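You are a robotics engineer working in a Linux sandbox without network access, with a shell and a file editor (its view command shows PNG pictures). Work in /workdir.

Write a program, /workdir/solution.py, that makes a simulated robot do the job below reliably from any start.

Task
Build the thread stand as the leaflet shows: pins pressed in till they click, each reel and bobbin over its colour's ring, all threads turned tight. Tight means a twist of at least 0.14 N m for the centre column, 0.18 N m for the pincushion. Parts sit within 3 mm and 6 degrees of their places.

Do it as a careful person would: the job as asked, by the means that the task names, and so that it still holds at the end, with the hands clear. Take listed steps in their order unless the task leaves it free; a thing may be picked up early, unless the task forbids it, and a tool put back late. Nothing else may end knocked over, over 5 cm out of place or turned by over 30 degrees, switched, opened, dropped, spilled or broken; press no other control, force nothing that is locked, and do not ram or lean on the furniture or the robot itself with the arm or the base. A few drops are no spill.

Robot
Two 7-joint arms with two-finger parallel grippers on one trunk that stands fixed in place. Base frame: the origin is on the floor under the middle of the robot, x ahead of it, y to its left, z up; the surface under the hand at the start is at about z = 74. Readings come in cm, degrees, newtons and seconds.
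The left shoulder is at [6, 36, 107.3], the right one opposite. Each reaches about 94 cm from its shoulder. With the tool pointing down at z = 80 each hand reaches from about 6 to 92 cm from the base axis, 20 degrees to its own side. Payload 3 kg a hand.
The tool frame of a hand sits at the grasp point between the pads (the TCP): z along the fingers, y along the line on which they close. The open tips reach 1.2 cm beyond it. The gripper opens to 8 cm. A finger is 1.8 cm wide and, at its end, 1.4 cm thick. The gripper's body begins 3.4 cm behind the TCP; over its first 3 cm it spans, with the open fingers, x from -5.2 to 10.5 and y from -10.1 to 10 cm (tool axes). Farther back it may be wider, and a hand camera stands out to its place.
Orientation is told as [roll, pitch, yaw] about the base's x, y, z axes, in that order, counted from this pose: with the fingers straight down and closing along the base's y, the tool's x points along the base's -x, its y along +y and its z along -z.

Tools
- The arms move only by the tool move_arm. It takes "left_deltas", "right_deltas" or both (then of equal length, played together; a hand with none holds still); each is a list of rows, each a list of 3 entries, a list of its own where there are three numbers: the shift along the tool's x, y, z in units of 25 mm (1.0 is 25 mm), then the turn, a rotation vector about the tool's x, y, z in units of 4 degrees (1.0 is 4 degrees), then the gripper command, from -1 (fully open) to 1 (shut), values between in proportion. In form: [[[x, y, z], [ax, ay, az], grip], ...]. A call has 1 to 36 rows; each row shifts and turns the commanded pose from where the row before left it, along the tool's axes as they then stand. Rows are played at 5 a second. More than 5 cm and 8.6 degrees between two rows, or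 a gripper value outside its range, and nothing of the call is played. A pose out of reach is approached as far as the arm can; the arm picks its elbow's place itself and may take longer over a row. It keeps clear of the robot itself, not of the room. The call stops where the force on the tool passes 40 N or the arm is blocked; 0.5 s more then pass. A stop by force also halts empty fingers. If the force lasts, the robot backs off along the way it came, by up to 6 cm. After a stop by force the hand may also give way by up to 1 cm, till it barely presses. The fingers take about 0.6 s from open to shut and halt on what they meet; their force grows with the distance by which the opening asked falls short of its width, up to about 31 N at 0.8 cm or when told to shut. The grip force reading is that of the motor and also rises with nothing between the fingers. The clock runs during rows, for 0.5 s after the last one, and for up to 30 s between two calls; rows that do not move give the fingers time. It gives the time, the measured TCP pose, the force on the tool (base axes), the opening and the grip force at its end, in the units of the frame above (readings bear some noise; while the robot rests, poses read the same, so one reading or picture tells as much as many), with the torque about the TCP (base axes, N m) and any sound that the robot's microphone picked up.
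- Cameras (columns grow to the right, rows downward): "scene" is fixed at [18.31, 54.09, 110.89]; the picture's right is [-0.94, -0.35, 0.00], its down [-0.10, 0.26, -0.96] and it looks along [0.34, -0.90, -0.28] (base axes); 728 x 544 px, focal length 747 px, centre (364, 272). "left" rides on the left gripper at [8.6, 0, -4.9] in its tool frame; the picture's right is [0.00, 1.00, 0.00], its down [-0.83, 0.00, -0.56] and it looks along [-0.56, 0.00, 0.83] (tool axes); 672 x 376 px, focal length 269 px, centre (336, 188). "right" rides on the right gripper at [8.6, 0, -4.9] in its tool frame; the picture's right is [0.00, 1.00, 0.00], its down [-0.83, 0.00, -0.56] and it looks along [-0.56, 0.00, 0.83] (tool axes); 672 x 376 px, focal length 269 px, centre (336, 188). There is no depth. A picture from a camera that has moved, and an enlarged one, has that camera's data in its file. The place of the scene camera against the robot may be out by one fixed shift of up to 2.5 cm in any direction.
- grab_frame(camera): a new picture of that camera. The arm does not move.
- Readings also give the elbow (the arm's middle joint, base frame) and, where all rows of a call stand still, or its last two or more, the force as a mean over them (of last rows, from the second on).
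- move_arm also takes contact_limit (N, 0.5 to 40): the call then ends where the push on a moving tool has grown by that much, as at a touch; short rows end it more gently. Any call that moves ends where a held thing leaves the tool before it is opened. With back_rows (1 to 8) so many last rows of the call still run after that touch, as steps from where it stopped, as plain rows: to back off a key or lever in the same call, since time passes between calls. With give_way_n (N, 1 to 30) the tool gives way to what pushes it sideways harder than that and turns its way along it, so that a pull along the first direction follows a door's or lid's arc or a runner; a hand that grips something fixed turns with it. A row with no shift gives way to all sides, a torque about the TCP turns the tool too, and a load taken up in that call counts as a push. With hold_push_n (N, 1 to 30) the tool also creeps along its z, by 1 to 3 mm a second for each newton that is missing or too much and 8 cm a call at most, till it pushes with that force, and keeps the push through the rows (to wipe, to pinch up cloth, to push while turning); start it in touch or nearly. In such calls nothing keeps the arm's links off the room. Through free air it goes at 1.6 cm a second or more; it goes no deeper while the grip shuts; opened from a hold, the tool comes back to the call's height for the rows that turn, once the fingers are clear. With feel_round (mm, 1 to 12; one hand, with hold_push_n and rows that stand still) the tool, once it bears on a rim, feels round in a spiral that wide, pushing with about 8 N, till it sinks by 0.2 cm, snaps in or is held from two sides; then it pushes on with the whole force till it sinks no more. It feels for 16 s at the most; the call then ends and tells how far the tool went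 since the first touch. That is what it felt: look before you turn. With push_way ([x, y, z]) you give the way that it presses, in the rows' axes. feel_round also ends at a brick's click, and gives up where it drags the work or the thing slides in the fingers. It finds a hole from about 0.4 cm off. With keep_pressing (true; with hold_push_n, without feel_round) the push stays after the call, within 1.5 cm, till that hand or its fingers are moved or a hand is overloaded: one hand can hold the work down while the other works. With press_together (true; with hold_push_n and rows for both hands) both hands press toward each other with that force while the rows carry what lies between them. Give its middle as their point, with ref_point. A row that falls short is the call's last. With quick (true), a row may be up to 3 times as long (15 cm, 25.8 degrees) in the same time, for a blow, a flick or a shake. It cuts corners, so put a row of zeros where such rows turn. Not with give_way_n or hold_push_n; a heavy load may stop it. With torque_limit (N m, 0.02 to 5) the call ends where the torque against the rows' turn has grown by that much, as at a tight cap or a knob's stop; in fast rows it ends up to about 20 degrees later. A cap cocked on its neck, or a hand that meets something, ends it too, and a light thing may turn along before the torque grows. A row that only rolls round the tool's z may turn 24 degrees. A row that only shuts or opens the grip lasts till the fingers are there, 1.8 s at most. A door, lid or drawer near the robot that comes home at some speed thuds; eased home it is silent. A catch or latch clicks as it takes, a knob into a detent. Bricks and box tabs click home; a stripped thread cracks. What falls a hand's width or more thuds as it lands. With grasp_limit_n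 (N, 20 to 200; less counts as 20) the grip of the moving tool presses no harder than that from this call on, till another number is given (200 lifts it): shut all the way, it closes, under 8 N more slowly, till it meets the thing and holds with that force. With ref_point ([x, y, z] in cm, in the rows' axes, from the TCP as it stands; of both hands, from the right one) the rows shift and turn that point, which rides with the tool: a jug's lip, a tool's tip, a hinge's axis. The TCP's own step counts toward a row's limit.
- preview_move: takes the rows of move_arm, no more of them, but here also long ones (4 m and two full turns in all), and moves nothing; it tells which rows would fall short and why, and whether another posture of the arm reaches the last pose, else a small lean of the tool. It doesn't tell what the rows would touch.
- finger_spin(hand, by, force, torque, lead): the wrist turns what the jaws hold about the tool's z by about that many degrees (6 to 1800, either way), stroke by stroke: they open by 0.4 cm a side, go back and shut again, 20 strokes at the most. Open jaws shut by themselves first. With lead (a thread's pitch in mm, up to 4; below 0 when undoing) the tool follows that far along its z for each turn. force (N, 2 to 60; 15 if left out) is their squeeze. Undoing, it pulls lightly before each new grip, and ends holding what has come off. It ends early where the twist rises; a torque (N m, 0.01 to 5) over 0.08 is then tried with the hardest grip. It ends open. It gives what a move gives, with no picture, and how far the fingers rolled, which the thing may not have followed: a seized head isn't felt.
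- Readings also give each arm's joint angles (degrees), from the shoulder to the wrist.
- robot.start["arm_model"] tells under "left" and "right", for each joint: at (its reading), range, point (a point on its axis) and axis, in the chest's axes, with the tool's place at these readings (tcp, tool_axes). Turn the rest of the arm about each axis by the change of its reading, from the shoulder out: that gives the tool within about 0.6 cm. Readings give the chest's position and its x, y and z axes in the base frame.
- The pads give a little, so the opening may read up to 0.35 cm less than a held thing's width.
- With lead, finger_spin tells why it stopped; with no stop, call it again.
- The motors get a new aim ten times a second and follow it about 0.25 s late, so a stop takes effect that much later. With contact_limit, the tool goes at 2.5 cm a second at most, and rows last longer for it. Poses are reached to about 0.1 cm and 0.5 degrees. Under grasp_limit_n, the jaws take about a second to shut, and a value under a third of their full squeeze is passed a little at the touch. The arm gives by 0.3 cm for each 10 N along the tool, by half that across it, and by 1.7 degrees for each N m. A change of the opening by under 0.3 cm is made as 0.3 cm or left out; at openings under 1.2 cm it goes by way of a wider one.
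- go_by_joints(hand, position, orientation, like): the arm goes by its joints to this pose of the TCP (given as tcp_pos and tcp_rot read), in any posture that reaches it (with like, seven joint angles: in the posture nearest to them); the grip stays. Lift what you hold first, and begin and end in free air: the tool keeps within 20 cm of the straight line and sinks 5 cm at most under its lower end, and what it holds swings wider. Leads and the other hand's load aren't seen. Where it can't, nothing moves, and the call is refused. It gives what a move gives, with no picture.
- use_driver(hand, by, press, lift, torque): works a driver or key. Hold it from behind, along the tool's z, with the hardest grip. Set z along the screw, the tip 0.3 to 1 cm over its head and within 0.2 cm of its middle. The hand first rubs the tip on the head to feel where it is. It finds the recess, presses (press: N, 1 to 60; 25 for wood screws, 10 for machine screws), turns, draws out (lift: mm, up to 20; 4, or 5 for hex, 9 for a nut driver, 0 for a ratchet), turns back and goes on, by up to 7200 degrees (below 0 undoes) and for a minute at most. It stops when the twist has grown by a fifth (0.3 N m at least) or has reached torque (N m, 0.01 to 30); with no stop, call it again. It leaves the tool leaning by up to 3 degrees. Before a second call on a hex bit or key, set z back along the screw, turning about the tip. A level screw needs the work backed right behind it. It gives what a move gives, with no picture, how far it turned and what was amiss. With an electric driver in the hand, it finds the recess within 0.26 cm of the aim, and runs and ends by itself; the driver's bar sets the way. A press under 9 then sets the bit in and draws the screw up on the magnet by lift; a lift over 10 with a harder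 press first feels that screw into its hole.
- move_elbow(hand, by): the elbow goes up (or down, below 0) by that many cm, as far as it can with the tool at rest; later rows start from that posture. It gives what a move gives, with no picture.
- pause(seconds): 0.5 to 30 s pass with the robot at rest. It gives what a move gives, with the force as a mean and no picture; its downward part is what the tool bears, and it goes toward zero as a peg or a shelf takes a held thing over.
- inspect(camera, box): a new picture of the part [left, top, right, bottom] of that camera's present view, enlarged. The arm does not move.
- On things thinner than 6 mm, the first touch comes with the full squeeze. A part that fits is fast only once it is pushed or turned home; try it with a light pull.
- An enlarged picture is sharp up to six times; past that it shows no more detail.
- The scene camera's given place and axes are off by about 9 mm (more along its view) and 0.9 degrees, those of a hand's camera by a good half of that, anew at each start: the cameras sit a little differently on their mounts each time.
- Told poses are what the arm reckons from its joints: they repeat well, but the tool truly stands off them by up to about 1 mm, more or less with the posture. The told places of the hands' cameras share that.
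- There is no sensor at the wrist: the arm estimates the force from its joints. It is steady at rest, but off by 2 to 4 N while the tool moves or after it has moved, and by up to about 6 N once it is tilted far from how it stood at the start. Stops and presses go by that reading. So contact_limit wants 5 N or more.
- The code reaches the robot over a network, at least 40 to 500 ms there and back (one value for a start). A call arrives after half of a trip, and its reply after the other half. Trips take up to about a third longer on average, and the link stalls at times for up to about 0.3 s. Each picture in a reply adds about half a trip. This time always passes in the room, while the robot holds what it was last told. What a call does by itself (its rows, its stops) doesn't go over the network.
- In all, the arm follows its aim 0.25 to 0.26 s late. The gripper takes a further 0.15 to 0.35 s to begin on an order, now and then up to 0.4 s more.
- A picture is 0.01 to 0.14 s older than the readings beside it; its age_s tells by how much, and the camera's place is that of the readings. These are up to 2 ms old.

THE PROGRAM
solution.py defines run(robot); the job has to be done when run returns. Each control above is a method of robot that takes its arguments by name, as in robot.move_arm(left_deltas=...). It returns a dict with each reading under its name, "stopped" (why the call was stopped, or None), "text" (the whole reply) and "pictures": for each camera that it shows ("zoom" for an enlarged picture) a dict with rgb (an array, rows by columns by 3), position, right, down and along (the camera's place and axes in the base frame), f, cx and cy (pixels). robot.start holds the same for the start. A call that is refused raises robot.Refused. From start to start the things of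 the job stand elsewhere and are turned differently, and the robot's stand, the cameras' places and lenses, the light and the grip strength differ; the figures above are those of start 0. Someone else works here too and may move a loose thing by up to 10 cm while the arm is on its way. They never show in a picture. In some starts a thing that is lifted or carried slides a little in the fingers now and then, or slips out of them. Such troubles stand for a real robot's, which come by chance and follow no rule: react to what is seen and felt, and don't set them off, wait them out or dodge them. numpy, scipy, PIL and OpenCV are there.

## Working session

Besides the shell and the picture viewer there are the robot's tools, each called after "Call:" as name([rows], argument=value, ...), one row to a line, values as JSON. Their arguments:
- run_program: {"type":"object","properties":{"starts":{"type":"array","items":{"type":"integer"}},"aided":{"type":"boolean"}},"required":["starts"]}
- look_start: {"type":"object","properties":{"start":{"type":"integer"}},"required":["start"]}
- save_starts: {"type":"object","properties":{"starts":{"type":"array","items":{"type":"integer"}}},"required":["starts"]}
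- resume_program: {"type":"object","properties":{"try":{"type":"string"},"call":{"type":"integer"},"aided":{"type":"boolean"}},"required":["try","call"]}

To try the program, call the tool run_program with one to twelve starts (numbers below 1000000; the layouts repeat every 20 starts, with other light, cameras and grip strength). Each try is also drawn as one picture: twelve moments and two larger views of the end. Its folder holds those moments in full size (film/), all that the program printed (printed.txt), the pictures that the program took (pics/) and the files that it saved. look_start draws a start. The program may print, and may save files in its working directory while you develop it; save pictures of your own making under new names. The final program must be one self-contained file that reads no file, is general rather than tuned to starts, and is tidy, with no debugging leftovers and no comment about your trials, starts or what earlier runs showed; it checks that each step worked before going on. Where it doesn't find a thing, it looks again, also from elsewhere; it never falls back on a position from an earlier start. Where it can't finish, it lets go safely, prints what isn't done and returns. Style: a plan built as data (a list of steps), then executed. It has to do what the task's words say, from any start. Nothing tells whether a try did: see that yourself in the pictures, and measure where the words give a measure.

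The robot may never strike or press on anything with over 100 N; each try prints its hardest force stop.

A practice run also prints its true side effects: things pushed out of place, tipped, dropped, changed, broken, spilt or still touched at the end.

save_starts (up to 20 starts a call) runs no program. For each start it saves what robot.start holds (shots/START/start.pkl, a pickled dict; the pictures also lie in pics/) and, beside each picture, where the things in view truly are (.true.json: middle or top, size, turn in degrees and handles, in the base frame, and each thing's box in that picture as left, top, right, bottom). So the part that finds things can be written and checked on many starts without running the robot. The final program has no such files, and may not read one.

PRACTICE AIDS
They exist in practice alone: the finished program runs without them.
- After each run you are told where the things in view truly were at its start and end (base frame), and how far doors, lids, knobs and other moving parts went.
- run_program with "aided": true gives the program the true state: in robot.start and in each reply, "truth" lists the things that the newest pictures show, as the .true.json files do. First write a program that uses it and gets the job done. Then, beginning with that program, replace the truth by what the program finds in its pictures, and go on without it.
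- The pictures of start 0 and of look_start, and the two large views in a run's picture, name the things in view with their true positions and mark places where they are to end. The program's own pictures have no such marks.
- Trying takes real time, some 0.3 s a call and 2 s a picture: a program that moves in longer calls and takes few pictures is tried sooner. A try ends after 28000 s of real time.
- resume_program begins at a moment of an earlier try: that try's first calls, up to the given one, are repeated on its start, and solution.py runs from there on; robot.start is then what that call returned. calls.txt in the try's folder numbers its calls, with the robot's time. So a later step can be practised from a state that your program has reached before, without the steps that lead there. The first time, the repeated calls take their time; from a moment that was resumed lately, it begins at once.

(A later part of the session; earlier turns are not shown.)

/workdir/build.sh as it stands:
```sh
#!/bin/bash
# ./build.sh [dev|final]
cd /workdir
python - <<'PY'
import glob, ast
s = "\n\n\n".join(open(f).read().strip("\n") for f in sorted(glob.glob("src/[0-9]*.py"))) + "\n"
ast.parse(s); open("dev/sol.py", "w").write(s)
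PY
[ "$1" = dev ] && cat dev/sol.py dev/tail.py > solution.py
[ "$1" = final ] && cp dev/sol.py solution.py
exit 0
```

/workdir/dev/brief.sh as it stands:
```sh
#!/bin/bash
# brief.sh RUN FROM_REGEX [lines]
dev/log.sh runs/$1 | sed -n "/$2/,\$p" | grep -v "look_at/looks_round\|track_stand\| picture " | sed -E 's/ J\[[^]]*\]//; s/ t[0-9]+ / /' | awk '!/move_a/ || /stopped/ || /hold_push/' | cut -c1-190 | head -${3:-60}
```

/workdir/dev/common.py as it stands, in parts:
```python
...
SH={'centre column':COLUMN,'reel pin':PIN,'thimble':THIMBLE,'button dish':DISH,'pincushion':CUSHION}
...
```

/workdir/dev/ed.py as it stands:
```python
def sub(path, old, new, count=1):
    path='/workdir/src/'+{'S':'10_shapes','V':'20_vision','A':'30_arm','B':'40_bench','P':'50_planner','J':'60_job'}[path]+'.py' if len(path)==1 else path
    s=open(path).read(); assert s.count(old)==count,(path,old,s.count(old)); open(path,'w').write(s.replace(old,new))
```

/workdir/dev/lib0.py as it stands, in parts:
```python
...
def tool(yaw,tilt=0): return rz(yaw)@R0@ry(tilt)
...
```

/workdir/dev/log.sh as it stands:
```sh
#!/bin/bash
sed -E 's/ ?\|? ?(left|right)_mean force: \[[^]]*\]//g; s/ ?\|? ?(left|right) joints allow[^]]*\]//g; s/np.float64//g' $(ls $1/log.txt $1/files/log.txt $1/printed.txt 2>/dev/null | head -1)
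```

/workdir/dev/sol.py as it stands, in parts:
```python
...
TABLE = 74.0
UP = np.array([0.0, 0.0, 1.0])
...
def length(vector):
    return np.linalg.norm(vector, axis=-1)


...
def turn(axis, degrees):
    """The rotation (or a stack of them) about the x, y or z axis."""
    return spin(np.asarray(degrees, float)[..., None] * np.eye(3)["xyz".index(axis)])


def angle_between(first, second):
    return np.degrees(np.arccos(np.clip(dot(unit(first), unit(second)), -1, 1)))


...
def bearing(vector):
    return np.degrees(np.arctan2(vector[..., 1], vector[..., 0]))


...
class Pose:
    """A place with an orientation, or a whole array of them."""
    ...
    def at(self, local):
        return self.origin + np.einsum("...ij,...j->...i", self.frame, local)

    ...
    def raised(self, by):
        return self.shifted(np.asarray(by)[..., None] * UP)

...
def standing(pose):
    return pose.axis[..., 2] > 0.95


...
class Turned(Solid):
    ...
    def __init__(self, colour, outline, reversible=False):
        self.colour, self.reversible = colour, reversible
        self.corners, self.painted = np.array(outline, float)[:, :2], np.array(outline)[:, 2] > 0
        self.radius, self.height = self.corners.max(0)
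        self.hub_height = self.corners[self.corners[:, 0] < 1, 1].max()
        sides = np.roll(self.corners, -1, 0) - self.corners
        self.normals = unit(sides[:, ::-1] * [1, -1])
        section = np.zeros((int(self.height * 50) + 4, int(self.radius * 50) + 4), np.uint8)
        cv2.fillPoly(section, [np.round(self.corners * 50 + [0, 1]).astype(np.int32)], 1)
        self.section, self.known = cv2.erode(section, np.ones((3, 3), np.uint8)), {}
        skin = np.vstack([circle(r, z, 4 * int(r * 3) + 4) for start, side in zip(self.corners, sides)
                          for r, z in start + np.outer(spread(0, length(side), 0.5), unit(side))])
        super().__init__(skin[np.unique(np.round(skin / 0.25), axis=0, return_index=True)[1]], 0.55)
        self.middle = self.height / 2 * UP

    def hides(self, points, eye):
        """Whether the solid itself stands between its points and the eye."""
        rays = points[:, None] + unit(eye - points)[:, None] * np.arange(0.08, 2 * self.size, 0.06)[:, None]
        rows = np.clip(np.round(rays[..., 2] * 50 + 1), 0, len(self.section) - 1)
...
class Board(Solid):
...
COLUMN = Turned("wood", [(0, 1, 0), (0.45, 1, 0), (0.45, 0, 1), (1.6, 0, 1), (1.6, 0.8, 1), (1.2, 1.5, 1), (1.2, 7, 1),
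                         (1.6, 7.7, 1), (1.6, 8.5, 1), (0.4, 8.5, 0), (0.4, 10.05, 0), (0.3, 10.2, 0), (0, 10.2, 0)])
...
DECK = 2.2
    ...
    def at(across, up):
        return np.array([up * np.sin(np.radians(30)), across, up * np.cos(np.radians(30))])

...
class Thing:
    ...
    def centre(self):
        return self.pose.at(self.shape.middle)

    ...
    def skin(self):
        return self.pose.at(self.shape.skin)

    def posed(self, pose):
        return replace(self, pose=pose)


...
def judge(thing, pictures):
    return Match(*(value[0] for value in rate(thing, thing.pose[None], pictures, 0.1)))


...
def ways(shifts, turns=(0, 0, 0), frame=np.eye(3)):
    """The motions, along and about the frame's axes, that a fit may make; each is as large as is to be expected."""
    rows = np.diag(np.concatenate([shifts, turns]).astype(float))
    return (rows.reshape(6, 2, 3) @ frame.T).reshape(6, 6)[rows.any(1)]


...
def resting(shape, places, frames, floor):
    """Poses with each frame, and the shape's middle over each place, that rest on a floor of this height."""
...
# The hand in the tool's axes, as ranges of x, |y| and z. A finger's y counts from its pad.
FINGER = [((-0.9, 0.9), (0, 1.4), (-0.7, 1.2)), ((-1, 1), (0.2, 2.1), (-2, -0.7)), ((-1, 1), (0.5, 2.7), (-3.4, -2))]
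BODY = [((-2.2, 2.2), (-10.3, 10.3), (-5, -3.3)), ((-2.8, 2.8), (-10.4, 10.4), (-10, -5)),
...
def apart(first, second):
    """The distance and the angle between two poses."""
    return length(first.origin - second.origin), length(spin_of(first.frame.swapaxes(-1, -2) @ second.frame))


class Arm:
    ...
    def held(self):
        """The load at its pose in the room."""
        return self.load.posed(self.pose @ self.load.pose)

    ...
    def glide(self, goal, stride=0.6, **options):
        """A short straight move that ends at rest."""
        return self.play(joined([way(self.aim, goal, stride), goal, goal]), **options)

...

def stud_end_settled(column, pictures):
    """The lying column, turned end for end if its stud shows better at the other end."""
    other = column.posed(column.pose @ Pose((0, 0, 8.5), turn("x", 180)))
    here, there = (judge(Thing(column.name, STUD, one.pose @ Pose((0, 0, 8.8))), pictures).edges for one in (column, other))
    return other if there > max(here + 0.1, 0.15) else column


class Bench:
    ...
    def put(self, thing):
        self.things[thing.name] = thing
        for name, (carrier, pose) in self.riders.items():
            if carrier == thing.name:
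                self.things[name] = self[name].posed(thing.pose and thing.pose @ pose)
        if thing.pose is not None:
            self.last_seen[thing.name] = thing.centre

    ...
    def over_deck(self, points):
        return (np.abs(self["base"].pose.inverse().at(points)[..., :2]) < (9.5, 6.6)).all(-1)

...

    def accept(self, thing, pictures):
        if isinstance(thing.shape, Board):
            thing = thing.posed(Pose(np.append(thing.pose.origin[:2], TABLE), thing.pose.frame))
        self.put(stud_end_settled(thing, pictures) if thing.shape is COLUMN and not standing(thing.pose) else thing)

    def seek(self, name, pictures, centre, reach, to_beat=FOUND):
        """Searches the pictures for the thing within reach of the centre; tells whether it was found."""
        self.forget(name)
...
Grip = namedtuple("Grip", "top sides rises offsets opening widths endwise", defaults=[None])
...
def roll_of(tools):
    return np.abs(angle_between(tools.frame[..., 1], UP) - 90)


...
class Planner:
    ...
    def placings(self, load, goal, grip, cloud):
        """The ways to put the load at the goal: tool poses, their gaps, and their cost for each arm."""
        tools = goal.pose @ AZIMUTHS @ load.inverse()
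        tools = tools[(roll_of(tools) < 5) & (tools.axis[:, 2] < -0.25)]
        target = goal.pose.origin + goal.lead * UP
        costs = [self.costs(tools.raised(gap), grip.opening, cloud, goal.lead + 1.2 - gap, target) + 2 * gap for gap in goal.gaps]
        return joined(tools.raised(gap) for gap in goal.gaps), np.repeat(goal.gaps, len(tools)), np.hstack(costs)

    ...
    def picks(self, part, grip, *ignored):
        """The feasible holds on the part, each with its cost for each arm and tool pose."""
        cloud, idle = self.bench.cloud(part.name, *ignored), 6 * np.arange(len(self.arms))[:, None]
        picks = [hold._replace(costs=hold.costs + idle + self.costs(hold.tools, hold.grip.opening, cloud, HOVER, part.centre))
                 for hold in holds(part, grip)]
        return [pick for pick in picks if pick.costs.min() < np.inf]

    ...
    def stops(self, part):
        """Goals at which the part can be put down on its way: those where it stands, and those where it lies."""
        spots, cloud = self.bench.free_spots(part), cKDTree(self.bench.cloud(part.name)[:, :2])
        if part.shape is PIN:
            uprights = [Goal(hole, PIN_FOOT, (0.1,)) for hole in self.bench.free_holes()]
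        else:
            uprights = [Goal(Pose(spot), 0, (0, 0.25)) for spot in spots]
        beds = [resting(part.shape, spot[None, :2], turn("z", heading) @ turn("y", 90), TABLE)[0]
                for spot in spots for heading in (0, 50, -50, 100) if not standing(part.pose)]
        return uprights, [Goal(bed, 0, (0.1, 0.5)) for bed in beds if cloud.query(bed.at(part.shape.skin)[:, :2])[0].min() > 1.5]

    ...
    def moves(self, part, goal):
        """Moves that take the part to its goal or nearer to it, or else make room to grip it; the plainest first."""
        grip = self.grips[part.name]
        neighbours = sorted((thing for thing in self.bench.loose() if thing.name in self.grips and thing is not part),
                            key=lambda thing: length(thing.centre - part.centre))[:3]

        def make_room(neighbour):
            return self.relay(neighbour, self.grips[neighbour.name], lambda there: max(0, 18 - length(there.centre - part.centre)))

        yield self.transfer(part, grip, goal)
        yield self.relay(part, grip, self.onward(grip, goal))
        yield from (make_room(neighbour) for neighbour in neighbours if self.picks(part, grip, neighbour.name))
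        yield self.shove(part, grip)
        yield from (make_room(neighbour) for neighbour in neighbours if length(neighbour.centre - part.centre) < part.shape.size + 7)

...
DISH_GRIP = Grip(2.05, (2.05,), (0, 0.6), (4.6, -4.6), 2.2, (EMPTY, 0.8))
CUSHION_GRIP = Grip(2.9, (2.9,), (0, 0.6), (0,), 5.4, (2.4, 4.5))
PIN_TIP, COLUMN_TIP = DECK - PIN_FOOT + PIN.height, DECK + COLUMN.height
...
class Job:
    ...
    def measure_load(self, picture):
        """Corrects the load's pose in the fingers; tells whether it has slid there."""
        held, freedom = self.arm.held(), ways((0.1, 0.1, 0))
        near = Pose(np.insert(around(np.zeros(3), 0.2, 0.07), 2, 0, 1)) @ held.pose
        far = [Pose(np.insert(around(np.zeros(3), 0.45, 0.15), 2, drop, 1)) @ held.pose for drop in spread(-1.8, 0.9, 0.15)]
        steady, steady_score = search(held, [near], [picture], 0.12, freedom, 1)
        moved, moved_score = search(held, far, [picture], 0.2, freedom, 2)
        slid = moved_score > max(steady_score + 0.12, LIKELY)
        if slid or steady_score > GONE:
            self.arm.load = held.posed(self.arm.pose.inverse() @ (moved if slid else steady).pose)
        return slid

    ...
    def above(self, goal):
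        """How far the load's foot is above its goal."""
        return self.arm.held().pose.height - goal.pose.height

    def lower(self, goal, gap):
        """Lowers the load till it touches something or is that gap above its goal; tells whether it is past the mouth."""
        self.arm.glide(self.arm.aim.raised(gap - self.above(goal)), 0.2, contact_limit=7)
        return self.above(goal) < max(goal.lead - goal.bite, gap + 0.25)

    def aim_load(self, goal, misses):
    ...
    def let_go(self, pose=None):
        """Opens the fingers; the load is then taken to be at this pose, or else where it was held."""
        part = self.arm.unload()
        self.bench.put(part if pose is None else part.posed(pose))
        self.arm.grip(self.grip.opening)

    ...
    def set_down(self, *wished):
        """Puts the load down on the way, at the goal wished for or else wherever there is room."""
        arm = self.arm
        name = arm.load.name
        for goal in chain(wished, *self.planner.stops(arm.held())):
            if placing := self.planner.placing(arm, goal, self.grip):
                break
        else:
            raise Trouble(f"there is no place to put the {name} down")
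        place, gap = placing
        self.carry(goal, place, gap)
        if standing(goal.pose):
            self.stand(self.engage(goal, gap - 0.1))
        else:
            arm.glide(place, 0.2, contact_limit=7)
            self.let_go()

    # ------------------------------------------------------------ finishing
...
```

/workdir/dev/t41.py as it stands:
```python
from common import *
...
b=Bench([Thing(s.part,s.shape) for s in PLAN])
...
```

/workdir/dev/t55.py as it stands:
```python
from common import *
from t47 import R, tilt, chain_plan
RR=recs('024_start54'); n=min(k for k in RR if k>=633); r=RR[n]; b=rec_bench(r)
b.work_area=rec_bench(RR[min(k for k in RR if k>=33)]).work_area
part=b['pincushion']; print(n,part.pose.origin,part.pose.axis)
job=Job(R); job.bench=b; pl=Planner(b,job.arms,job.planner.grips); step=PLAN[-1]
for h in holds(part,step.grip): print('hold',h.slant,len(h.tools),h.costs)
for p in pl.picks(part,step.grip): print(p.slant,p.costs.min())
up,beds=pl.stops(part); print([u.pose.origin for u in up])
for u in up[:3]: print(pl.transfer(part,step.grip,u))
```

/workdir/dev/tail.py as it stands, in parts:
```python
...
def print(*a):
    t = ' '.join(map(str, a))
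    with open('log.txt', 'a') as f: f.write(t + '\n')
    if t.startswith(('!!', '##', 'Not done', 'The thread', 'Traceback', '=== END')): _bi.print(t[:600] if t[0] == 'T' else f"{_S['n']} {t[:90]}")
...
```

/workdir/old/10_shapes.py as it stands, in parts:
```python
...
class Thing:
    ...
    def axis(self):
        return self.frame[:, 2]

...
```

```bash
cd /workdir && rm -rf old/src_ctx7 && cp -r src old/src_ctx7 && cd dev && python - <<'EOF'
from ed import sub
# 1 true resting pose
sub('S','''        self.middle = self.height / 2 * UP

''','''        self.middle = self.height / 2 * UP
        leans = turn("y", np.arange(80, 100, 0.5))
        self.lying = leans[((self.skin.mean(0) - self.skin) @ leans[:, 2].T).max(0).argmin()]

''')
sub('P','''turn("z", heading) @ turn("y", 90), TABLE)[0]''','''turn("z", heading) @ part.shape.lying, TABLE)[0]''')
sub('P','''tools[(roll_of(tools) < 5) & (tools.axis[:, 2] < -0.25)]''','''tools[(roll_of(tools) < 7) & (tools.axis[:, 2] < -0.25)]''')
sub('B','''def stud_end_settled(''','''def bedded(part):
    """The part, laid flat on the table or on the deck if it seems to lie about so."""
    frame = turn("z", bearing(part.pose.axis)) @ part.shape.lying
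    for floor in (TABLE, TABLE + DECK):
        pose = resting(part.shape, part.centre[None, :2], frame, floor)[0]
        if angle_between(pose.axis, part.pose.axis) < 7 and abs(pose.at(part.shape.middle)[2] - part.centre[2]) < 0.3:
            return part.posed(pose)
    return part


def stud_end_settled(''')
sub('B','''            thing = thing.posed(Pose(np.append(thing.pose.origin[:2], TABLE), thing.pose.frame))
        self.put(stud_end_settled(thing, pictures) if thing.shape is COLUMN and not standing(thing.pose) else thing)
''','''            thing = thing.posed(Pose(np.append(thing.pose.origin[:2], TABLE), thing.pose.frame))
        elif not standing(thing.pose):
            thing = bedded(stud_end_settled(thing, pictures) if thing.shape is COLUMN else thing)
        self.put(thing)
''')
sub('J','''            arm.glide(place, 0.2, contact_limit=7)
            self.let_go()
''','''            arm.glide(place, 0.2, contact_limit=7)
            self.let_go(goal.pose)
''')
# 2 taper
sub('A','''FINGER = [((-0.9, 0.9), (0, 1.4), (-0.7, 1.2)), ((-1, 1), (0.2, 2.1), (-2, -0.7)), ((-1, 1), (0.5, 2.7), (-3.4, -2))]''',
'''FINGER = [((-0.9, 0.9), (0, 1.6), (0.4, 1.2)), ((-0.9, 0.9), (0, 1.9), (-0.7, 0.4)), ((-1, 1), (0.2, 2.3), (-2, -0.7)),
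          ((-1, 1), (0.5, 2.7), (-3.4, -2))]''')
# 3
sub('J','''        held, freedom = self.arm.held(), ways((0.1, 0.1, 0))
''','''        held, freedom = self.arm.held(), ways((0.1, 0.1, 0))
        if judge(held, [picture]).shown < 0.5:
            return False
''')
# 4
sub('J','''        self.arm.glide(self.arm.aim.raised(gap - self.above(goal)), 0.2, contact_limit=7)
        return self.above(goal) < max(goal.lead - goal.bite, gap + 0.25)
''','''        surely_in = max(goal.lead - goal.bite, gap + 0.25)
        for force in (7, 13):
            self.arm.glide(self.arm.aim.raised(gap - self.above(goal)), 0.2, contact_limit=force)
            if not surely_in <= self.above(goal) < goal.lead - 0.18:
                break
        return self.above(goal) < surely_in
''')
# 5
sub('P','''        yield from (make_room(neighbour) for neighbour in neighbours if self.picks(part, grip, neighbour.name))
''','''        choices = len(self.picks(part, grip))
        yield from (make_room(neighbour) for neighbour in neighbours if len(self.picks(part, grip, neighbour.name)) > choices)
''')
sub('J','''CUSHION_GRIP = Grip(2.9, (2.9,), (0, 0.6), (0,)''','''CUSHION_GRIP = Grip(2.9, (2.9,), (0, 0.6, 1.1), (0,)''')
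EOF
cd .. && ./build.sh && cd dev && python - <<'EOF'
from common import *
for n,s in SH.items(): print(n, round(float(angle_between(s.lying[:,2],UP)),1), end='; ')
EOF
python t55.py | tail -4; (python t47.py 0 > /tmp/a0 2>&1 & python t47.py 1 > /tmp/a1 2>&1; wait; cat /tmp/a0 /tmp/a1 | cut -c1-260)
```

```text
centre column 90.0; reel pin 95.5; thimble 95.5; button dish 80.0; pincushion 90.0; green reel 90.0; green bobbin 90.0; blue reel 90.0; blue bobbin 90.0; yellow reel 90.0; yellow bobbin 90.0; red reel 90.0; red bobbin 90.0; [array([ 60. , -43.2,  74. ]), array([ 67.4, -44.7,  74. ]), array([ 74.8, -44.7,  74. ]), array([ 55.5, -23.8,  74. ]), array([ 80.7, -37.2,  74. ]), array([ 55.5, -16.3,  74. ]), array([ 82.2, -29.8,  74. ]), array([ 60. , -10.4,  74. ])]
Transfer(cost=np.float64(7.848762332169012), arm=<sol.Arm object at 0x7f03a3eb9be0>, part=Thing(name='pincushion', shape=<sol.Turned object at 0x7f03a4bcfa80>, pose=<sol.Pose object at 0x7f03a3f07f50>), goal=Goal(pose=<sol.Pose object at 0x7f03a3f06e40>, lead=0, gaps=(0, 0.25), steepest=180, bite=0.35), pick=<sol.Pose object at 0x7f03a3f07a10>, grip=Grip(top=2.9, sides=(2.9,), rises=(0, 0.6, 1.1), offsets=(0,), opening=5.4, widths=(2.4, 4.5), endwise=None))
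Transfer(cost=np.float64(7.915084851046121), arm=<sol.Arm object at 0x7f03a3eb9be0>, part=Thing(name='pincushion', shape=<sol.Turned object at 0x7f03a4bcfa80>, pose=<sol.Pose object at 0x7f03a3f06f20>), goal=Goal(pose=<sol.Pose object at 0x7f03a3f06820>, lead=0, gaps=(0, 0.25), steepest=180, bite=0.35), pick=<sol.Pose object at 0x7f03a3f074d0>, grip=Grip(top=2.9, sides=(2.9,), rises=(0, 0.6, 1.1), offsets=(0,), opening=5.4, widths=(2.4, 4.5), endwise=None))
Transfer(cost=np.float64(7.965750533574024), arm=<sol.Arm object at 0x7f03a3eb9be0>, part=Thing(name='pincushion', shape=<sol.Turned object at 0x7f03a4bcfa80>, pose=<sol.Pose object at 0x7f03a3f073f0>), goal=Goal(pose=<sol.Pose object at 0x7f03a3f06660>, lead=0, gaps=(0, 0.25), steepest=180, bite=0.35), pick=<sol.Pose object at 0x7f03a3f07380>, grip=Grip(top=2.9, sides=(2.9,), rises=(0, 0.6, 1.1), offsets=(0,), opening=5.4, widths=(2.4, 4.5), endwise=None))
41 gre [ 77.  -23.   75.8] 116  FAIL (2s)
41 yel [64.5 -1.5 78.5] 0  | r c1.9 tilt-0 roll0 sl0 ->seat (0s)
42 blu [ 60.8 -14.1  74.6] 95  | r c5.4 tilt40 roll0 sl55 ->deck (4s) | r c2.5 tilt0 roll0 sl0 ->seat (0s)
42 red [42.2 -9.1 74.6] 97  | green reel r c1.6 tilt0 roll0 sl0 ->up (2s) | l c19.9 tilt0 roll7 sl90 PINCH ->bed (7s) | r c5.6 tilt40 roll0 sl55 ->up (4s) | r c2.1 tilt-0 roll0 sl0 ->seat (0s)
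43 blu [ 61.  -28.7  76.8] 95  | r c7.0 tilt-30 roll0 sl65 ->deck (2s) | r c2.1 tilt-0 roll0 sl0 ->seat (0s)
44 gre [ 57.2 -23.4  76.9] 95  | r c8.8 tilt20 roll5 sl90 PINCH ->bed (9s) | r c4.6 tilt40 roll0 sl55 ->deck (5s) | r c2.3 tilt0 roll0 sl0 ->seat (0s)
44 yel [64.5  3.6 78.5] 0  | r c1.8 tilt-0 roll0 sl0 ->seat (0s)
45 blu [ 55.8 -14.2  75.8] 65  | r c10.7 tilt3 roll27 sl65 ->deck (3s) | r c2.4 tilt-0 roll0 sl0 ->seat (0s)
46 blu [ 65.  -27.1  76.9] 95  | r c4.5 tilt50 roll0 sl45 ->deck (2s) | r c2.1 tilt0 roll0 sl0 ->seat (0s)
46 red [55.2 -8.3 74.7] 95  | l c11.7 tilt40 roll0 sl55 ->deck (4s) | r c2.1 tilt0 roll0 sl0 ->seat (0s)
47 blu [ 63.7 -14.1  76.9] 95  | r c8.0 tilt40 roll0 sl135 ->bed (8s) | r c5.9 tilt40 roll0 sl55 ->deck (6s) | r c2.1 tilt0 roll0 sl0 ->seat (0s)
41 blu [ 68.  -14.4  77.9] 0  | r c1.8 tilt-0 roll0 sl0 ->seat (0s)
42 gre [49.5 -6.6 78.5] 0  | r c2.6 tilt-0 roll0 sl0 ->seat (0s)
42 yel [ 47.3 -15.1  76.8] 95  | r c9.8 tilt-30 roll5 sl90 PINCH ->bed (13s) | r c5.8 tilt40 roll0 sl55 ->up (4s) | r c1.9 tilt-0 roll0 sl0 ->seat (0s)
43 gre [ 62.2 -22.6  76.5] 90  | r c9.0 tilt-10 roll0 sl90 PINCH ->bed (10s) | r c4.6 tilt40 roll0 sl55 ->deck (3s) | r c2.1 tilt-0 roll0 sl0 ->seat (0s)
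43 yel [ 69.8 -19.9  74.5] 95  | r c8.8 tilt-20 roll5 sl90 PINCH ->bed (9s) | r c4.9 tilt40 roll0 sl55 ->deck (2s) | r c2.1 tilt0 roll0 sl0 ->seat (0s)
44 blu [ 66.  -22.   76.8] 95  | r c9.3 tilt40 roll5 sl90 PINCH ->bed (13s) | r c4.6 tilt40 roll0 sl55 ->deck (4s) | r c2.1 tilt0 roll0 sl0 ->seat (0s)
45 gre [63.9 -8.1 74.5] 94  | blue reel r c1.9 tilt0 roll0 sl0 ->up (1s) | r c7.4 tilt20 roll4 sl90 PINCH ->bed (9s) | r c5.7 tilt40 roll0 sl55 ->deck (6s) | r c2.2 tilt0 roll0 sl0 ->seat (0s)
46 gre [ 53.6 -15.9  75.8] 116  | r c5.9 tilt38 roll0 sl78 ->bed (14s) | r c5.8 tilt40 roll0 sl55 ->deck (4s) | r c2.3 tilt0 roll0 sl0 ->seat (0s)
46 yel [64.9 -6.  76.2] 96  | r c5.9 tilt18 roll0 sl78 ->bed (11s) | r c5.2 tilt40 roll0 sl55 ->deck (4s) | r c2.1 tilt0 roll0 sl0 ->seat (0s)
47 gre [69.3 -7.8 74.6] 95  | r c8.6 tilt20 roll5 sl90 PINCH ->bed (13s) | r c5.6 tilt40 roll0 sl55 ->deck (6s) | r c2.1 tilt0 roll0 sl0 ->seat (0s)
47 yel [70.6 -5.  74.7] 95  | l c17.7 tilt20 roll5 sl90 PINCH ->bed (11s) | r c5.6 tilt40 roll0 sl55 ->deck (5s) | r c2.2 tilt0 roll0 sl0 ->seat (0s)
```

```bash
cd /workdir/dev && python - <<'EOF'
from ed import sub
sub('B','''def bedded(part):
    """The part, laid flat on the table or on the deck if it seems to lie about so."""
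    frame = turn("z", bearing(part.pose.axis)) @ part.shape.lying
    for floor in (TABLE, TABLE + DECK):
        pose = resting(part.shape, part.centre[None, :2], frame, floor)[0]
        if angle_between(pose.axis, part.pose.axis) < 7 and abs(pose.at(part.shape.middle)[2] - part.centre[2]) < 0.3:
            return part.posed(pose)
    return part


''','')
sub('B','''    def accept(self, thing, pictures):
''','''    def bedded(self, part):
        """The part, laid flat on the table or on the deck if it seems to lie about so."""
        on_deck = self.over_deck(part.skin).all()
        frame = turn("z", bearing(part.pose.axis)) @ part.shape.lying
        flat = part.posed(resting(part.shape, part.centre[None, :2], frame, TABLE + DECK * on_deck)[0])
        return flat if angle_between(flat.pose.axis, part.pose.axis) < 7 and length(flat.centre - part.centre) < 0.3 else part

    def accept(self, thing, pictures):
''')
sub('B','''thing = bedded(''','''thing = self.bedded(''')
EOF
cd .. && ./build.sh && cat dev/t41.py | head -50; dev/brief.sh 024_start52 '=== red reel' 32; grep -n "force" runs/024_start52/log.txt | grep -v "finger\|'force'" | cut -c1-260 | head
```

```text
from common import *
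import resource
def mem(tag):
    print(f'{tag:30s} rss {rss:.0f} peak {resource.getrusage(0).ru_maxrss/1024:.0f} t {time.process_time():.0f}')
mem('import')
R=recs('022_start43'); ns=sorted(R); right=[n for n in ns if R[n]['side']=='right'][:11]; left=[n for n in ns if R[n]['side']=='left'][:3]
last=R[left[0]]; B=rec_bench(last); mount,bal=R[ns[-1]]['mount'],R[ns[-1]]['balance']
pics=[rec_pic(R[n],mount,bal) for n in right]; mem('pics')
b=Bench([Thing(s.part,s.shape) for s in PLAN])
b.seek('base',pics[:2],np.array([58,-22]),36); mem('base')
b.seek('rack',pics[:2],b['base'].centre,40); mem('rack')
b.seek('leaflet',pics[:2],b['rack'].pose.at((25,-22,0)),22); mem('leaflet')
b.cover(pics); calibrate(b['base'],[p for p in pics if p.shows(b['base'].skin,'base').mean()>0.5]); mem('calibrate')
for s in PLAN[1:5]: b.put(B[s.part])
for name in sorted(b.lost(),key=lambda n:-b[n].shape.size):
    if name=='next job': continue
    b.seek(name,pics,b['rack'].pose.at((0,-18,0)),44); mem(name)
=== red reel call 228 wall 564
   next_move red reel right cost 2.5 yaw -10 tilt 0 roll 0 direct 
   refit red reel True [49.06 -11.64 74.00] ax[0.00 0.00 1.00] [0.90 1.00 1.00] 
   pick red reel held [-0.02 0.00 3.98] ax[-0.00 0.00 -1.00] (6s)
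## FORCED DROP of red reel after row 4 of 15 at [51.88 -12.83 80.42]
!! the red reel slipped out of the fingers
=== red reel call 236 wall 573
   seek red reel True [49.72 -11.00 75.56] ax[0.76 0.65 0.01] [0.71 1.00 3.00] (6s)
   refit red reel True [49.71 -11.04 75.51] ax[0.76 0.65 0.02] [0.80 1.00 2.00] 
   next_move red reel right cost 5.1 yaw -139 tilt -24 roll 0 direct 
   refit red reel True [49.75 -11.06 75.51] ax[0.76 0.65 0.02] [0.94 1.00 1.00] 
   pick red reel held [-1.85 -0.00 1.09] ax[0.91 -0.00 -0.42] (7s)
   measure_load [-1.86 0.04 1.07] ax[0.91 -0.00 -0.42] [0.78 1.00 1.00] 
  262 r move_a36 {'contact_limit': 7} [73.21 -31.69 84.89] [-0.4 64.8 90.6] F[2 -0 -0] w3.13 stopped in row 6 (right hand): touch
   lower False above 6.27 lead 6.30 gap 0.10 foot [-0.03 -0.07] load [-1.86 0.04 1.07] 
   measure_load [-1.86 0.04 1.07] ax[0.91 -0.00 -0.42] [0.77 1.00 1.00] 
  267 r move_a36 {'contact_limit': 7} [73.11 -31.63 80.26] [0.1 65.5 91.0] F[3 -1 -1] w3.13 stopped in row 28 (right hand): touch
   lower True above 1.64 lead 6.30 gap 0.10 foot [0.00 0.03] load [-1.86 0.04 1.07] (7s)
   lower True above 0.17 lead 6.30 gap 0.10 foot [-0.04 0.02] load [-1.86 0.04 1.07] (3s)
!! the red reel is not seen on its seat
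=== red reel call 271 wall 637
   seek red reel True [73.23 -31.80 76.48] ax[-0.03 0.05 1.00] [0.89 0.98 2.57] 
   refit red reel True [73.28 -31.79 76.48] ax[-0.03 0.05 1.00] [0.94 1.00 1.80] 
=== green bobbin call 283 wall 652
   next_move green bobbin right cost 2.1 yaw 0 tilt 0 roll 0 direct 
   refit green bobbin True [53.34 -19.68 74.00] ax[0.00 0.00 1.00] [0.92 1.00 1.00] 
   pick green bobbin held [-0.01 0.00 1.38] ax[0.00 0.00 -1.00] (5s)
   measure_load [0.06 0.04 1.38] ax[0.00 0.00 -1.00] [0.94 1.00 0.79] 
   lower True above 0.13 lead 2.10 gap 0.10 foot [-0.04 0.02] load [0.06 0.04 1.38] (3s)
=== blue bobbin call 296 wall 674
   next_move blue bobbin right cost 2.3 yaw -60 tilt 0 roll 0 direct 
   refit blue bobbin True [52.31 -27.90 74.00] ax[0.00 0.00 1.00] [0.93 1.00 1.00] 
489:  328 t995 r move_a9 {'contact_limit': 10} [58.31 -58.92 75.24] [0.0 -0.2 69.7] F[1 2 1] w3.32 J[-9 38 -14 119 20 25 -107] stopped in row 9 (right hand): the force on the tool passed its limit at 40 N (the readings are from after the stop)
```

```bash
cd /workdir && sed -n 480,500p runs/024_start52/log.txt | cut -c1-220; dev/log.sh runs/023_start48 | grep -B6 -A3 "passed its limit" | cut -c1-220 | head -40
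```

```text
  323 t985 r move_a6  [73.45 -39.06 85.58] [0.3 0.1 0.0] F[0 1 -0] w3.32 J[22 41 -28 97 25 48 -18] 
  324 picture leave/rest
   track_stand True [67.19 -35.77 73.98] -176.3 [0.09 0.21] [0.62 0.52] 
=== red bobbin call 324 wall 717
   next_move red bobbin right cost 2.0 yaw 70 tilt 0 roll 0 direct 
  325 t991 r move_a17  [58.32 -58.93 79.24] [-0.1 -0.2 69.7] F[0 -0 1] w3.32 J[-6 32 -16 121 18 29 -106] 
  326 picture pick/new
   refit red bobbin True [58.38 -58.90 74.00] ax[0.00 -0.00 1.00] [0.93 1.00 1.00] 
  327 t993 r move_a3  [58.32 -58.93 79.24] [-0.1 -0.2 69.7] F[0 -0 1] w3.32 J[-6 32 -16 121 18 29 -106] 
  328 t995 r move_a9 {'contact_limit': 10} [58.31 -58.92 75.24] [0.0 -0.2 69.7] F[1 2 1] w3.32 J[-9 38 -14 119 20 25 -107] stopped in row 9 (right hand): the force on the tool passed its limit at 40 N (the readings are f
  329 t997 r move_a6  [58.31 -58.89 75.36] [0.0 -0.2 69.7] F[1 0 -1] w3.32 J[-9 37 -14 120 20 25 -107] 
  330 t999 r move_a3  [58.37 -58.96 75.38] [0.0 -0.2 69.7] F[0 0 0] w1.89 J[-9 38 -14 119 20 25 -107] 
   pick red bobbin held [-0.05 0.00 1.38] ax[-0.00 -0.00 -1.00] (5s)
  331 t1002 r move_a10  [61.44 -55.51 84.02] [-0.3 -0.3 70.1] F[1 1 1] w3.30 J[-3 28 -16 119 14 35 -99] 
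  332 t1004 r move_a3  [61.43 -55.52 84.02] [-0.2 -0.3 70.1] F[1 1 1] w3.30 J[-3 28 -16 119 14 35 -99] 
## FORCED DROP of red bobbin after row 10 of 20 at [61.45 -55.47 83.23]
!! the red bobbin slipped out of the fingers
  333 t1005 r move_a3  [61.43 -55.52 84.02] [-0.2 -0.3 70.1] F[1 1 1] w4.30 J[-3 28 -16 119 14 35 -99] 
=== red bobbin call 333 wall 726
  334 t1007 r move_a7  [61.41 -55.50 93.22] [-0.2 -0.3 70.1] F[2 1 -1] w4.30 J[-1 17 -19 118 8 45 -95] 
  335 t1009 r move_a3  [61.42 -55.50 93.21] [-0.3 -0.3 70.1] F[2 1 -1] w0.00 J[-1 17 -19 118 8 45 -95] 
=== red bobbin call 254 wall 647
   next_move red bobbin right cost 2.0 yaw -20 tilt 0 roll 0 direct 
  255 t796 r move_a25  [59.28 -46.69 79.21] [0.2 0.2 -19.9] F[-0 1 1] w3.30 J[-3 28 -8 127 9 25 2] 
  256 picture pick/new
   refit red bobbin True [59.42 -46.65 74.00] ax[0.00 0.00 1.00] [0.92 1.00 1.00] 
  257 t798 r move_a3  [59.28 -46.69 79.21] [0.2 0.2 -19.9] F[-0 1 1] w3.30 J[-3 28 -8 127 9 25 2] 
  258 t800 r move_a9 {'contact_limit': 10} [59.21 -46.70 75.24] [0.2 0.3 -19.9] F[-1 1 1] w3.30 J[-4 34 -6 126 10 21 1] stops so far: 1, the hardest at 40 N | stopped in row 9 (right hand): the force on the tool passed i
  259 t802 r move_a6  [59.43 -46.66 75.34] [0.2 0.2 -19.9] F[0 1 1] w3.30 J[-4 34 -6 125 10 22 1] stops so far: 1, the hardest at 40 N
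  260 t804 r move_a3  [59.43 -46.65 75.35] [0.2 0.2 -19.9] F[1 1 1] w1.89 J[-4 34 -6 125 10 22 1] stops so far: 1, the hardest at 40 N
   pick red bobbin held [0.01 0.00 1.35] ax[0.00 0.00 -1.00] (7s)
```

```bash
cd /workdir/dev && python - <<'EOF'
from ed import sub
sub('J','''        arm.glide(tool, contact_limit=10)
        if apart(arm.pose, tool)[0] > 0.4:''','''        arm.glide(tool.raised(0.12), contact_limit=10)
        if apart(arm.pose, tool)[0] > 0.45:''')
sub('J','''BOBBIN_GRIP = Grip(1.4,''','''BOBBIN_GRIP = Grip(1.5,''')
EOF
cd .. && ./build.sh dev
```

```text
(no output)
```

Call:
run_program(starts=[56,57,58,59,60,61])

```text
start 56: the program ran to its end; ended at 1155 s after 373 calls; force stops 0; side effects: none; picture: runs/025_start56/film.png
truly, at the start (base frame, cm): stand base middle [53.4, -26.7, 75.8], turned -93.0 degrees; red reel middle [70.8, -35.8, 76.1], turned 41.0 degrees; red bobbin middle [52.0, -13.6, 74.6], turned 66.0 degrees; yellow reel middle [52.2, -2.0, 76.1], turned 52.0 degrees; yellow bobbin middle [65.8, -26.1, 74.6], turned -102.0 degrees; blue reel middle [70.0, -2.5, 76.1], turned -140.0 degrees; blue bobbin middle [38.9, -43.8, 74.6], turned -178.0 degrees; green reel middle [44.3, -10.6, 76.1], turned 35.0 degrees; green bobbin middle [52.1, -48.0, 74.6], turned 169.0 degrees; thimble middle [69.7, -48.1, 75.1], turned 7.0 degrees; button dish middle [60.5, -45.5, 74.9], turned 88.0 degrees; reel pin middle [59.5, 3.5, 78.4], turned 90.0 degrees; reel pin middle [59.5, -1.5, 78.4], turned 90.0 degrees; reel pin middle [59.5, -6.5, 78.4], turned 90.0 degrees; reel pin middle [59.5, -11.5, 78.4], turned 90.0 degrees; centre column middle [47.9, -51.6, 75.6], turned 166.0 degrees
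truly, at the end (base frame, cm): stand base middle [53.4, -26.7, 75.8], turned -93.0 degrees; red reel middle [50.1, -20.2, 78.6], turned -22.0 degrees; red bobbin middle [50.1, -20.2, 81.3], turned 103.0 degrees; yellow reel middle [57.2, -20.6, 78.6], turned 50.0 degrees; yellow bobbin middle [57.2, -20.6, 81.3], turned -175.0 degrees; blue reel middle [56.6, -33.0, 78.6], turned -141.0 degrees; blue bobbin middle [56.7, -33.0, 81.3], turned -152.0 degrees; green reel middle [49.6, -32.8, 78.6], turned 42.0 degrees; green bobbin middle [49.5, -32.8, 81.3], turned -153.0 degrees; thimble middle [48.8, -26.4, 77.3], turned 16.0 degrees; button dish middle [53.5, -26.7, 85.6], turned 82.0 degrees; reel pin middle [50.1, -20.3, 79.0], turned 87.0 degrees; reel pin middle [57.3, -20.7, 79.0], turned 87.0 degrees; reel pin middle [56.7, -33.0, 79.0], turned 90.0 degrees; reel pin middle [49.5, -32.7, 79.0], turned 86.0 degrees; centre column middle [53.4, -26.7, 81.3], turned -130.0 degrees
358 !! the yellow bobbin is no longer on its seat
The thread stand is built.
373 === END calls 373 wall 949

start 57: the program ran to its end; ended at 1023 s after 310 calls; force stops 0; side effects: none; picture: runs/025_start57/film.png
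truly, at the start (base frame, cm): stand base middle [55.0, -25.8, 75.8], turned -91.0 degrees; red reel middle [76.3, 6.0, 76.1], turned 34.0 degrees; red bobbin middle [68.0, -40.6, 74.6], turned 21.0 degrees; yellow reel middle [70.5, 1.6, 76.1], turned 96.0 degrees; yellow bobbin middle [49.9, -2.8, 74.6], turned -119.0 degrees; blue reel middle [43.9, 4.2, 76.1], turned 131.0 degrees; blue bobbin middle [42.5, -20.9, 74.6], turned 27.0 degrees; green reel middle [67.9, -16.7, 76.1], turned 32.0 degrees; green bobbin middle [43.8, -12.5, 74.6], turned -131.0 degrees; thimble middle [40.6, -27.9, 75.1], turned -100.0 degrees; button dish middle [57.0, -50.5, 74.9], turned 172.0 degrees; reel pin middle [59.5, 3.5, 78.4], turned 90.0 degrees; reel pin middle [59.5, -1.5, 78.4], turned 90.0 degrees; reel pin middle [59.5, -6.5, 78.4], turned 90.0 degrees; reel pin middle [59.5, -11.5, 78.4], turned 90.0 degrees; centre column middle [47.6, -39.1, 75.6], turned 147.0 degrees
truly, at the end (base frame, cm): stand base middle [55.0, -25.8, 75.8], turned -91.0 degrees; red reel middle [51.5, -19.6, 78.6], turned -77.0 degrees; red bobbin middle [51.5, -19.6, 81.3], turned 26.0 degrees; yellow reel middle [58.8, -19.8, 78.6], turned 95.0 degrees; yellow bobbin middle [58.7, -19.7, 81.3], turned -131.0 degrees; blue reel middle [58.6, -32.2, 78.6], turned 130.0 degrees; blue bobbin middle [58.5, -32.1, 81.3], turned 27.0 degrees; green reel middle [51.3, -32.0, 78.6], turned 9.0 degrees; green bobbin middle [51.3, -32.0, 81.3], turned -123.0 degrees; thimble middle [50.3, -25.8, 77.3], turned -100.0 degrees; button dish middle [55.0, -25.8, 85.6], turned 148.0 degrees; reel pin middle [51.5, -19.6, 79.0], turned 90.0 degrees; reel pin middle [58.5, -32.1, 79.0], turned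 90.0 degrees; reel pin middle [51.3, -32.0, 79.0], turned 88.0 degrees; centre column middle [55.0, -25.8, 81.3], turned -149.0 degrees; pincushion middle [55.0, -25.8, 87.7], turned 80.0 degrees
131 !! not in the expected place: green reel
The thread stand is built.
310 === END calls 310 wall 803

start 58: the program ran to its end; ended at 1053 s after 325 calls; force stops 0; side effects: none; picture: runs/025_start58/film.png
truly, at the start (base frame, cm): stand base middle [54.1, -19.6, 75.8], turned -87.0 degrees; red reel middle [48.8, -1.7, 76.1], turned -18.0 degrees; red bobbin middle [52.6, -48.8, 74.6], turned -23.0 degrees; yellow reel middle [66.6, 8.0, 76.1], turned 76.0 degrees; yellow bobbin middle [63.9, -11.0, 74.6], turned -172.0 degrees; blue reel middle [54.7, 3.8, 76.1], turned -91.0 degrees; blue bobbin middle [70.3, -19.1, 74.6], turned 46.0 degrees; green reel middle [43.0, 8.5, 76.1], turned 157.0 degrees; green bobbin middle [41.9, -30.3, 74.6], turned 60.0 degrees; thimble middle [65.6, -18.9, 75.1], turned 149.0 degrees; button dish middle [58.7, -39.0, 74.9], turned -63.0 degrees; reel pin middle [59.5, 8.5, 78.4], turned 90.0 degrees; reel pin middle [59.5, 3.5, 78.4], turned 90.0 degrees; reel pin middle [59.5, -1.5, 78.4], turned 90.0 degrees; reel pin middle [59.5, -6.5, 78.4], turned 90.0 degrees; centre column middle [70.4, -31.4, 75.6], turned -117.0 degrees
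truly, at the end (base frame, cm): stand base middle [54.1, -19.6, 75.8], turned -87.0 degrees; red reel middle [50.3, -13.6, 78.6], turned -5.0 degrees; red bobbin middle [50.3, -13.6, 81.3], turned -20.0 degrees; yellow reel middle [57.4, -13.3, 78.6], turned 79.0 degrees; yellow bobbin middle [57.4, -13.3, 81.3], turned -137.0 degrees; blue reel middle [58.0, -25.7, 78.6], turned -89.0 degrees; blue bobbin middle [58.0, -25.7, 81.3], turned 29.0 degrees; green reel middle [50.8, -26.0, 78.6], turned 159.0 degrees; green bobbin middle [50.9, -26.0, 81.3], turned 43.0 degrees; thimble middle [49.5, -19.8, 77.3], turned 141.0 degrees; button dish middle [54.1, -19.7, 85.6], turned -92.0 degrees; reel pin middle [50.2, -13.6, 79.0], turned 93.0 degrees; reel pin middle [57.4, -13.3, 79.0], turned 91.0 degrees; reel pin middle [58.0, -25.6, 79.0], turned 95.0 degrees; reel pin middle [50.8, -26.0, 79.0], turned 92.0 degrees; centre column middle [54.1, -19.6, 81.3], turned 126.0 degrees
36 !! not in the expected place: centre column
The thread stand is built.
325 === END calls 325 wall 825

start 59: the program ran to its end; ended at 1563 s after 467 calls; force stops 0; side effects: none; picture: runs/025_start59/film.png
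truly, at the start (base frame, cm): stand base middle [46.0, -21.5, 75.8], turned -90.0 degrees; red reel middle [35.6, -40.2, 76.1], turned -103.0 degrees; red bobbin middle [31.8, -15.3, 74.6], turned -158.0 degrees; yellow reel middle [38.0, -6.3, 76.1], turned -68.0 degrees; yellow bobbin middle [32.3, -21.9, 74.6], turned -143.0 degrees; blue reel middle [44.0, -1.1, 76.1], turned 119.0 degrees; blue bobbin middle [32.8, -45.4, 74.6], turned 31.0 degrees; green reel middle [57.8, 2.7, 76.1], turned 129.0 degrees; green bobbin middle [40.3, -34.2, 74.6], turned -5.0 degrees; thimble middle [57.7, -32.4, 75.1], turned -148.0 degrees; button dish middle [51.6, -44.3, 74.9], turned -142.0 degrees; reel pin middle [49.5, 8.5, 78.4], turned 90.0 degrees; reel pin middle [49.5, 3.5, 78.4], turned 90.0 degrees; reel pin middle [49.5, -1.5, 78.4], turned 90.0 degrees; reel pin middle [49.5, -6.5, 78.4], turned 90.0 degrees; centre column middle [61.7, -13.3, 75.6], turned 48.0 degrees
truly, at the end (base frame, cm): stand base middle [46.0, -21.5, 75.8], turned -90.0 degrees; red reel middle [42.5, -15.3, 78.6], turned 47.0 degrees; red bobbin middle [42.5, -15.3, 81.3], turned -158.0 degrees; yellow reel middle [49.6, -15.2, 78.6], turned -80.0 degrees; yellow bobbin middle [49.6, -15.2, 81.3], turned 157.0 degrees; blue reel middle [49.6, -27.7, 78.6], turned 120.0 degrees; blue bobbin middle [49.6, -27.7, 81.3], turned 29.0 degrees; green reel middle [42.4, -27.7, 78.6], turned 125.0 degrees; green bobbin middle [42.4, -27.7, 81.3], turned -22.0 degrees; thimble middle [41.3, -21.6, 77.3], turned -157.0 degrees; button dish middle [46.1, -21.5, 85.6], turned -143.0 degrees; reel pin middle [42.5, -15.3, 79.0], turned 91.0 degrees; reel pin middle [49.6, -15.2, 79.0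], turned 88.0 degrees; reel pin middle [49.6, -27.7, 79.0], turned 91.0 degrees; reel pin middle [42.4, -27.7, 79.0], turned 89.0 degrees; centre column middle [46.0, -21.5, 81.3], turned -100.0 degrees
171 !! the yellow reel slipped out of the fingers
324 !! the button dish is not seen on its seat
346 !! the left arm falls short of its goal
354 !! the left arm falls short of its goal
362 !! the left arm falls short of its goal
370 !! the left arm falls short of its goal
378 !! the left arm falls short of its goal
386 !! the left arm falls short of its goal
394 !! the left arm falls short of its goal
402 !! the left arm falls short of its goal
410 !! the left arm falls short of its goal
418 !! the left arm falls short of its goal
426 !! the left arm falls short of its goal
434 !! the left arm falls short of its goal
442 !! the left arm falls short of its goal
450 !! the left arm falls short of its goal
458 !! the left arm falls short of its goal
466 !! the left arm falls short of its goal
467 Not done: pincushion
467 === END calls 467 wall 933

start 60: the program ran to its end; ended at 967 s after 343 calls; force stops 0; side effects: none; picture: runs/025_start60/film.png
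truly, at the start (base frame, cm): stand base middle [46.0, -26.5, 75.8], turned -90.0 degrees; red reel middle [36.3, -7.9, 76.1], turned 138.0 degrees; red bobbin middle [42.3, -3.5, 74.6], turned 121.0 degrees; yellow reel middle [53.7, -13.3, 76.1], turned 90.0 degrees; yellow bobbin middle [42.2, -11.5, 74.6], turned 82.0 degrees; blue reel middle [60.7, 9.6, 76.1], turned 173.0 degrees; blue bobbin middle [33.8, -33.5, 74.6], turned 58.0 degrees; green reel middle [35.8, 0.4, 76.1], turned -91.0 degrees; green bobbin middle [44.7, -39.9, 74.6], turned 132.0 degrees; thimble middle [43.3, -57.0, 75.1], turned 34.0 degrees; button dish middle [48.6, -48.4, 74.9], turned 3.0 degrees; reel pin middle [49.5, 3.5, 78.4], turned 90.0 degrees; reel pin middle [49.5, -1.5, 78.4], turned 90.0 degrees; reel pin middle [49.5, -6.5, 78.4], turned 90.0 degrees; reel pin middle [49.5, -11.5, 78.4], turned 90.0 degrees; centre column middle [36.0, -40.5, 75.6], turned -46.0 degrees
truly, at the end (base frame, cm): stand base middle [46.0, -26.5, 75.8], turned -90.0 degrees; red reel middle [42.4, -20.1, 78.6], turned 3.0 degrees; red bobbin middle [42.3, -3.5, 74.6], turned 121.0 degrees; yellow reel middle [49.6, -20.2, 78.6], turned 99.0 degrees; yellow bobbin middle [42.2, -11.5, 74.6], turned 82.0 degrees; blue reel middle [49.7, -32.6, 78.6], turned 152.0 degrees; blue bobbin middle [33.1, -37.7, 74.6], turned 58.0 degrees; green reel middle [42.5, -32.7, 78.6], turned -92.0 degrees; green bobbin middle [42.5, -32.7, 81.3], turned 166.0 degrees; thimble middle [43.3, -57.0, 75.1], turned 34.0 degrees; button dish middle [48.6, -48.4, 74.9], turned 3.0 degrees; reel pin middle [42.4, -20.2, 79.0], turned 91.0 degrees; reel pin middle [49.7, -20.3, 79.0], turned 80.0 degrees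; reel pin middle [49.6, -32.7, 79.0], turned 91.0 degrees; reel pin middle [42.4, -32.7, 79.0], turned 60.0 degrees; centre column middle [46.0, -26.5, 81.3], turned 40.0 degrees
43 !! the centre column slipped out of the fingers
115 !! the pin for the yellow ring slipped out of the fingers
208 !! the red reel slipped out of the fingers
270 !! the right arm refuses: it found no way there; nothing moved
274 !! the right arm refuses: it found no way there; nothing moved
278 !! the right arm refuses: it found no way there; nothing moved
282 !! the right arm refuses: it found no way there; nothing moved
286 !! the right arm refuses: it found no way there; nothing moved
290 !! the right arm refuses: it found no way there; nothing moved
294 !! the right arm refuses: it found no way there; nothing moved
298 !! the right arm refuses: it found no way there; nothing moved
302 !! the right arm refuses: it found no way there; nothing moved
306 !! the right arm refuses: it found no way there; nothing moved
310 !! the right arm refuses: it found no way there; nothing moved
314 !! the right arm refuses: it found no way there; nothing moved
318 !! the right arm refuses: it found no way there; nothing moved
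322 !! the right arm refuses: it found no way there; nothing moved
326 !! the right arm refuses: it found no way there; nothing moved
330 !! the right arm refuses: it found no way there; nothing moved
343 Not done: blue bobbin, yellow bobbin, red bobbin, thimble, button dish, pincushion
343 === END calls 343 wall 669

start 61: the program ran to its end; ended at 1056 s after 327 calls; force stops 0; side effects: none; picture: runs/025_start61/film.png
truly, at the start (base frame, cm): stand base middle [66.1, -25.9, 75.8], turned 31.0 degrees; red reel middle [82.9, 1.7, 76.1], turned -90.0 degrees; red bobbin middle [56.0, -44.9, 74.6], turned -18.0 degrees; yellow reel middle [54.8, 1.4, 76.1], turned 85.0 degrees; yellow bobbin middle [50.9, -11.5, 74.6], turned -3.0 degrees; blue reel middle [47.2, -6.0, 76.1], turned 7.0 degrees; blue bobbin middle [59.7, -10.9, 74.6], turned 132.0 degrees; green reel middle [69.2, 0.9, 76.1], turned -146.0 degrees; green bobbin middle [50.0, -34.7, 74.6], turned -175.0 degrees; thimble middle [59.4, -54.4, 75.1], turned 23.0 degrees; button dish middle [65.5, -44.5, 74.9], turned 90.0 degrees; reel pin middle [64.5, 3.5, 78.4], turned 90.0 degrees; reel pin middle [64.5, -1.5, 78.4], turned 90.0 degrees; reel pin middle [64.5, -6.5, 78.4], turned 90.0 degrees; reel pin middle [64.5, -11.5, 78.4], turned 90.0 degrees; centre column middle [47.7, -47.3, 75.6], turned 57.0 degrees
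truly, at the end (base frame, cm): stand base middle [66.1, -25.9, 75.8], turned 30.0 degrees; red reel middle [62.6, -32.2, 78.6], turned 20.0 degrees; red bobbin middle [62.7, -32.2, 81.3], turned -16.0 degrees; yellow reel middle [58.9, -26.0, 78.6], turned 86.0 degrees; yellow bobbin middle [58.9, -26.0, 81.3], turned -3.0 degrees; blue reel middle [69.6, -19.6, 78.6], turned 7.0 degrees; blue bobbin middle [69.6, -19.6, 81.3], turned 153.0 degrees; green reel middle [73.2, -25.8, 78.6], turned -145.0 degrees; green bobbin middle [73.3, -25.8, 81.3], turned -161.0 degrees; thimble middle [68.6, -30.0, 77.3], turned 49.0 degrees; button dish middle [66.1, -25.9, 85.6], turned 101.0 degrees; reel pin middle [62.6, -32.2, 79.0], turned 93.0 degrees; reel pin middle [58.9, -25.9, 79.0], turned 123.0 degrees; reel pin middle [69.6, -19.6, 79.0], turned 90.0 degrees; reel pin middle [73.3, -25.8, 79.0], turned 59.0 degrees; centre column middle [66.1, -25.9, 81.3], turned -86.0 degrees
293 !! the button dish is not seen on its seat
The thread stand is built.
327 === END calls 327 wall 843
```

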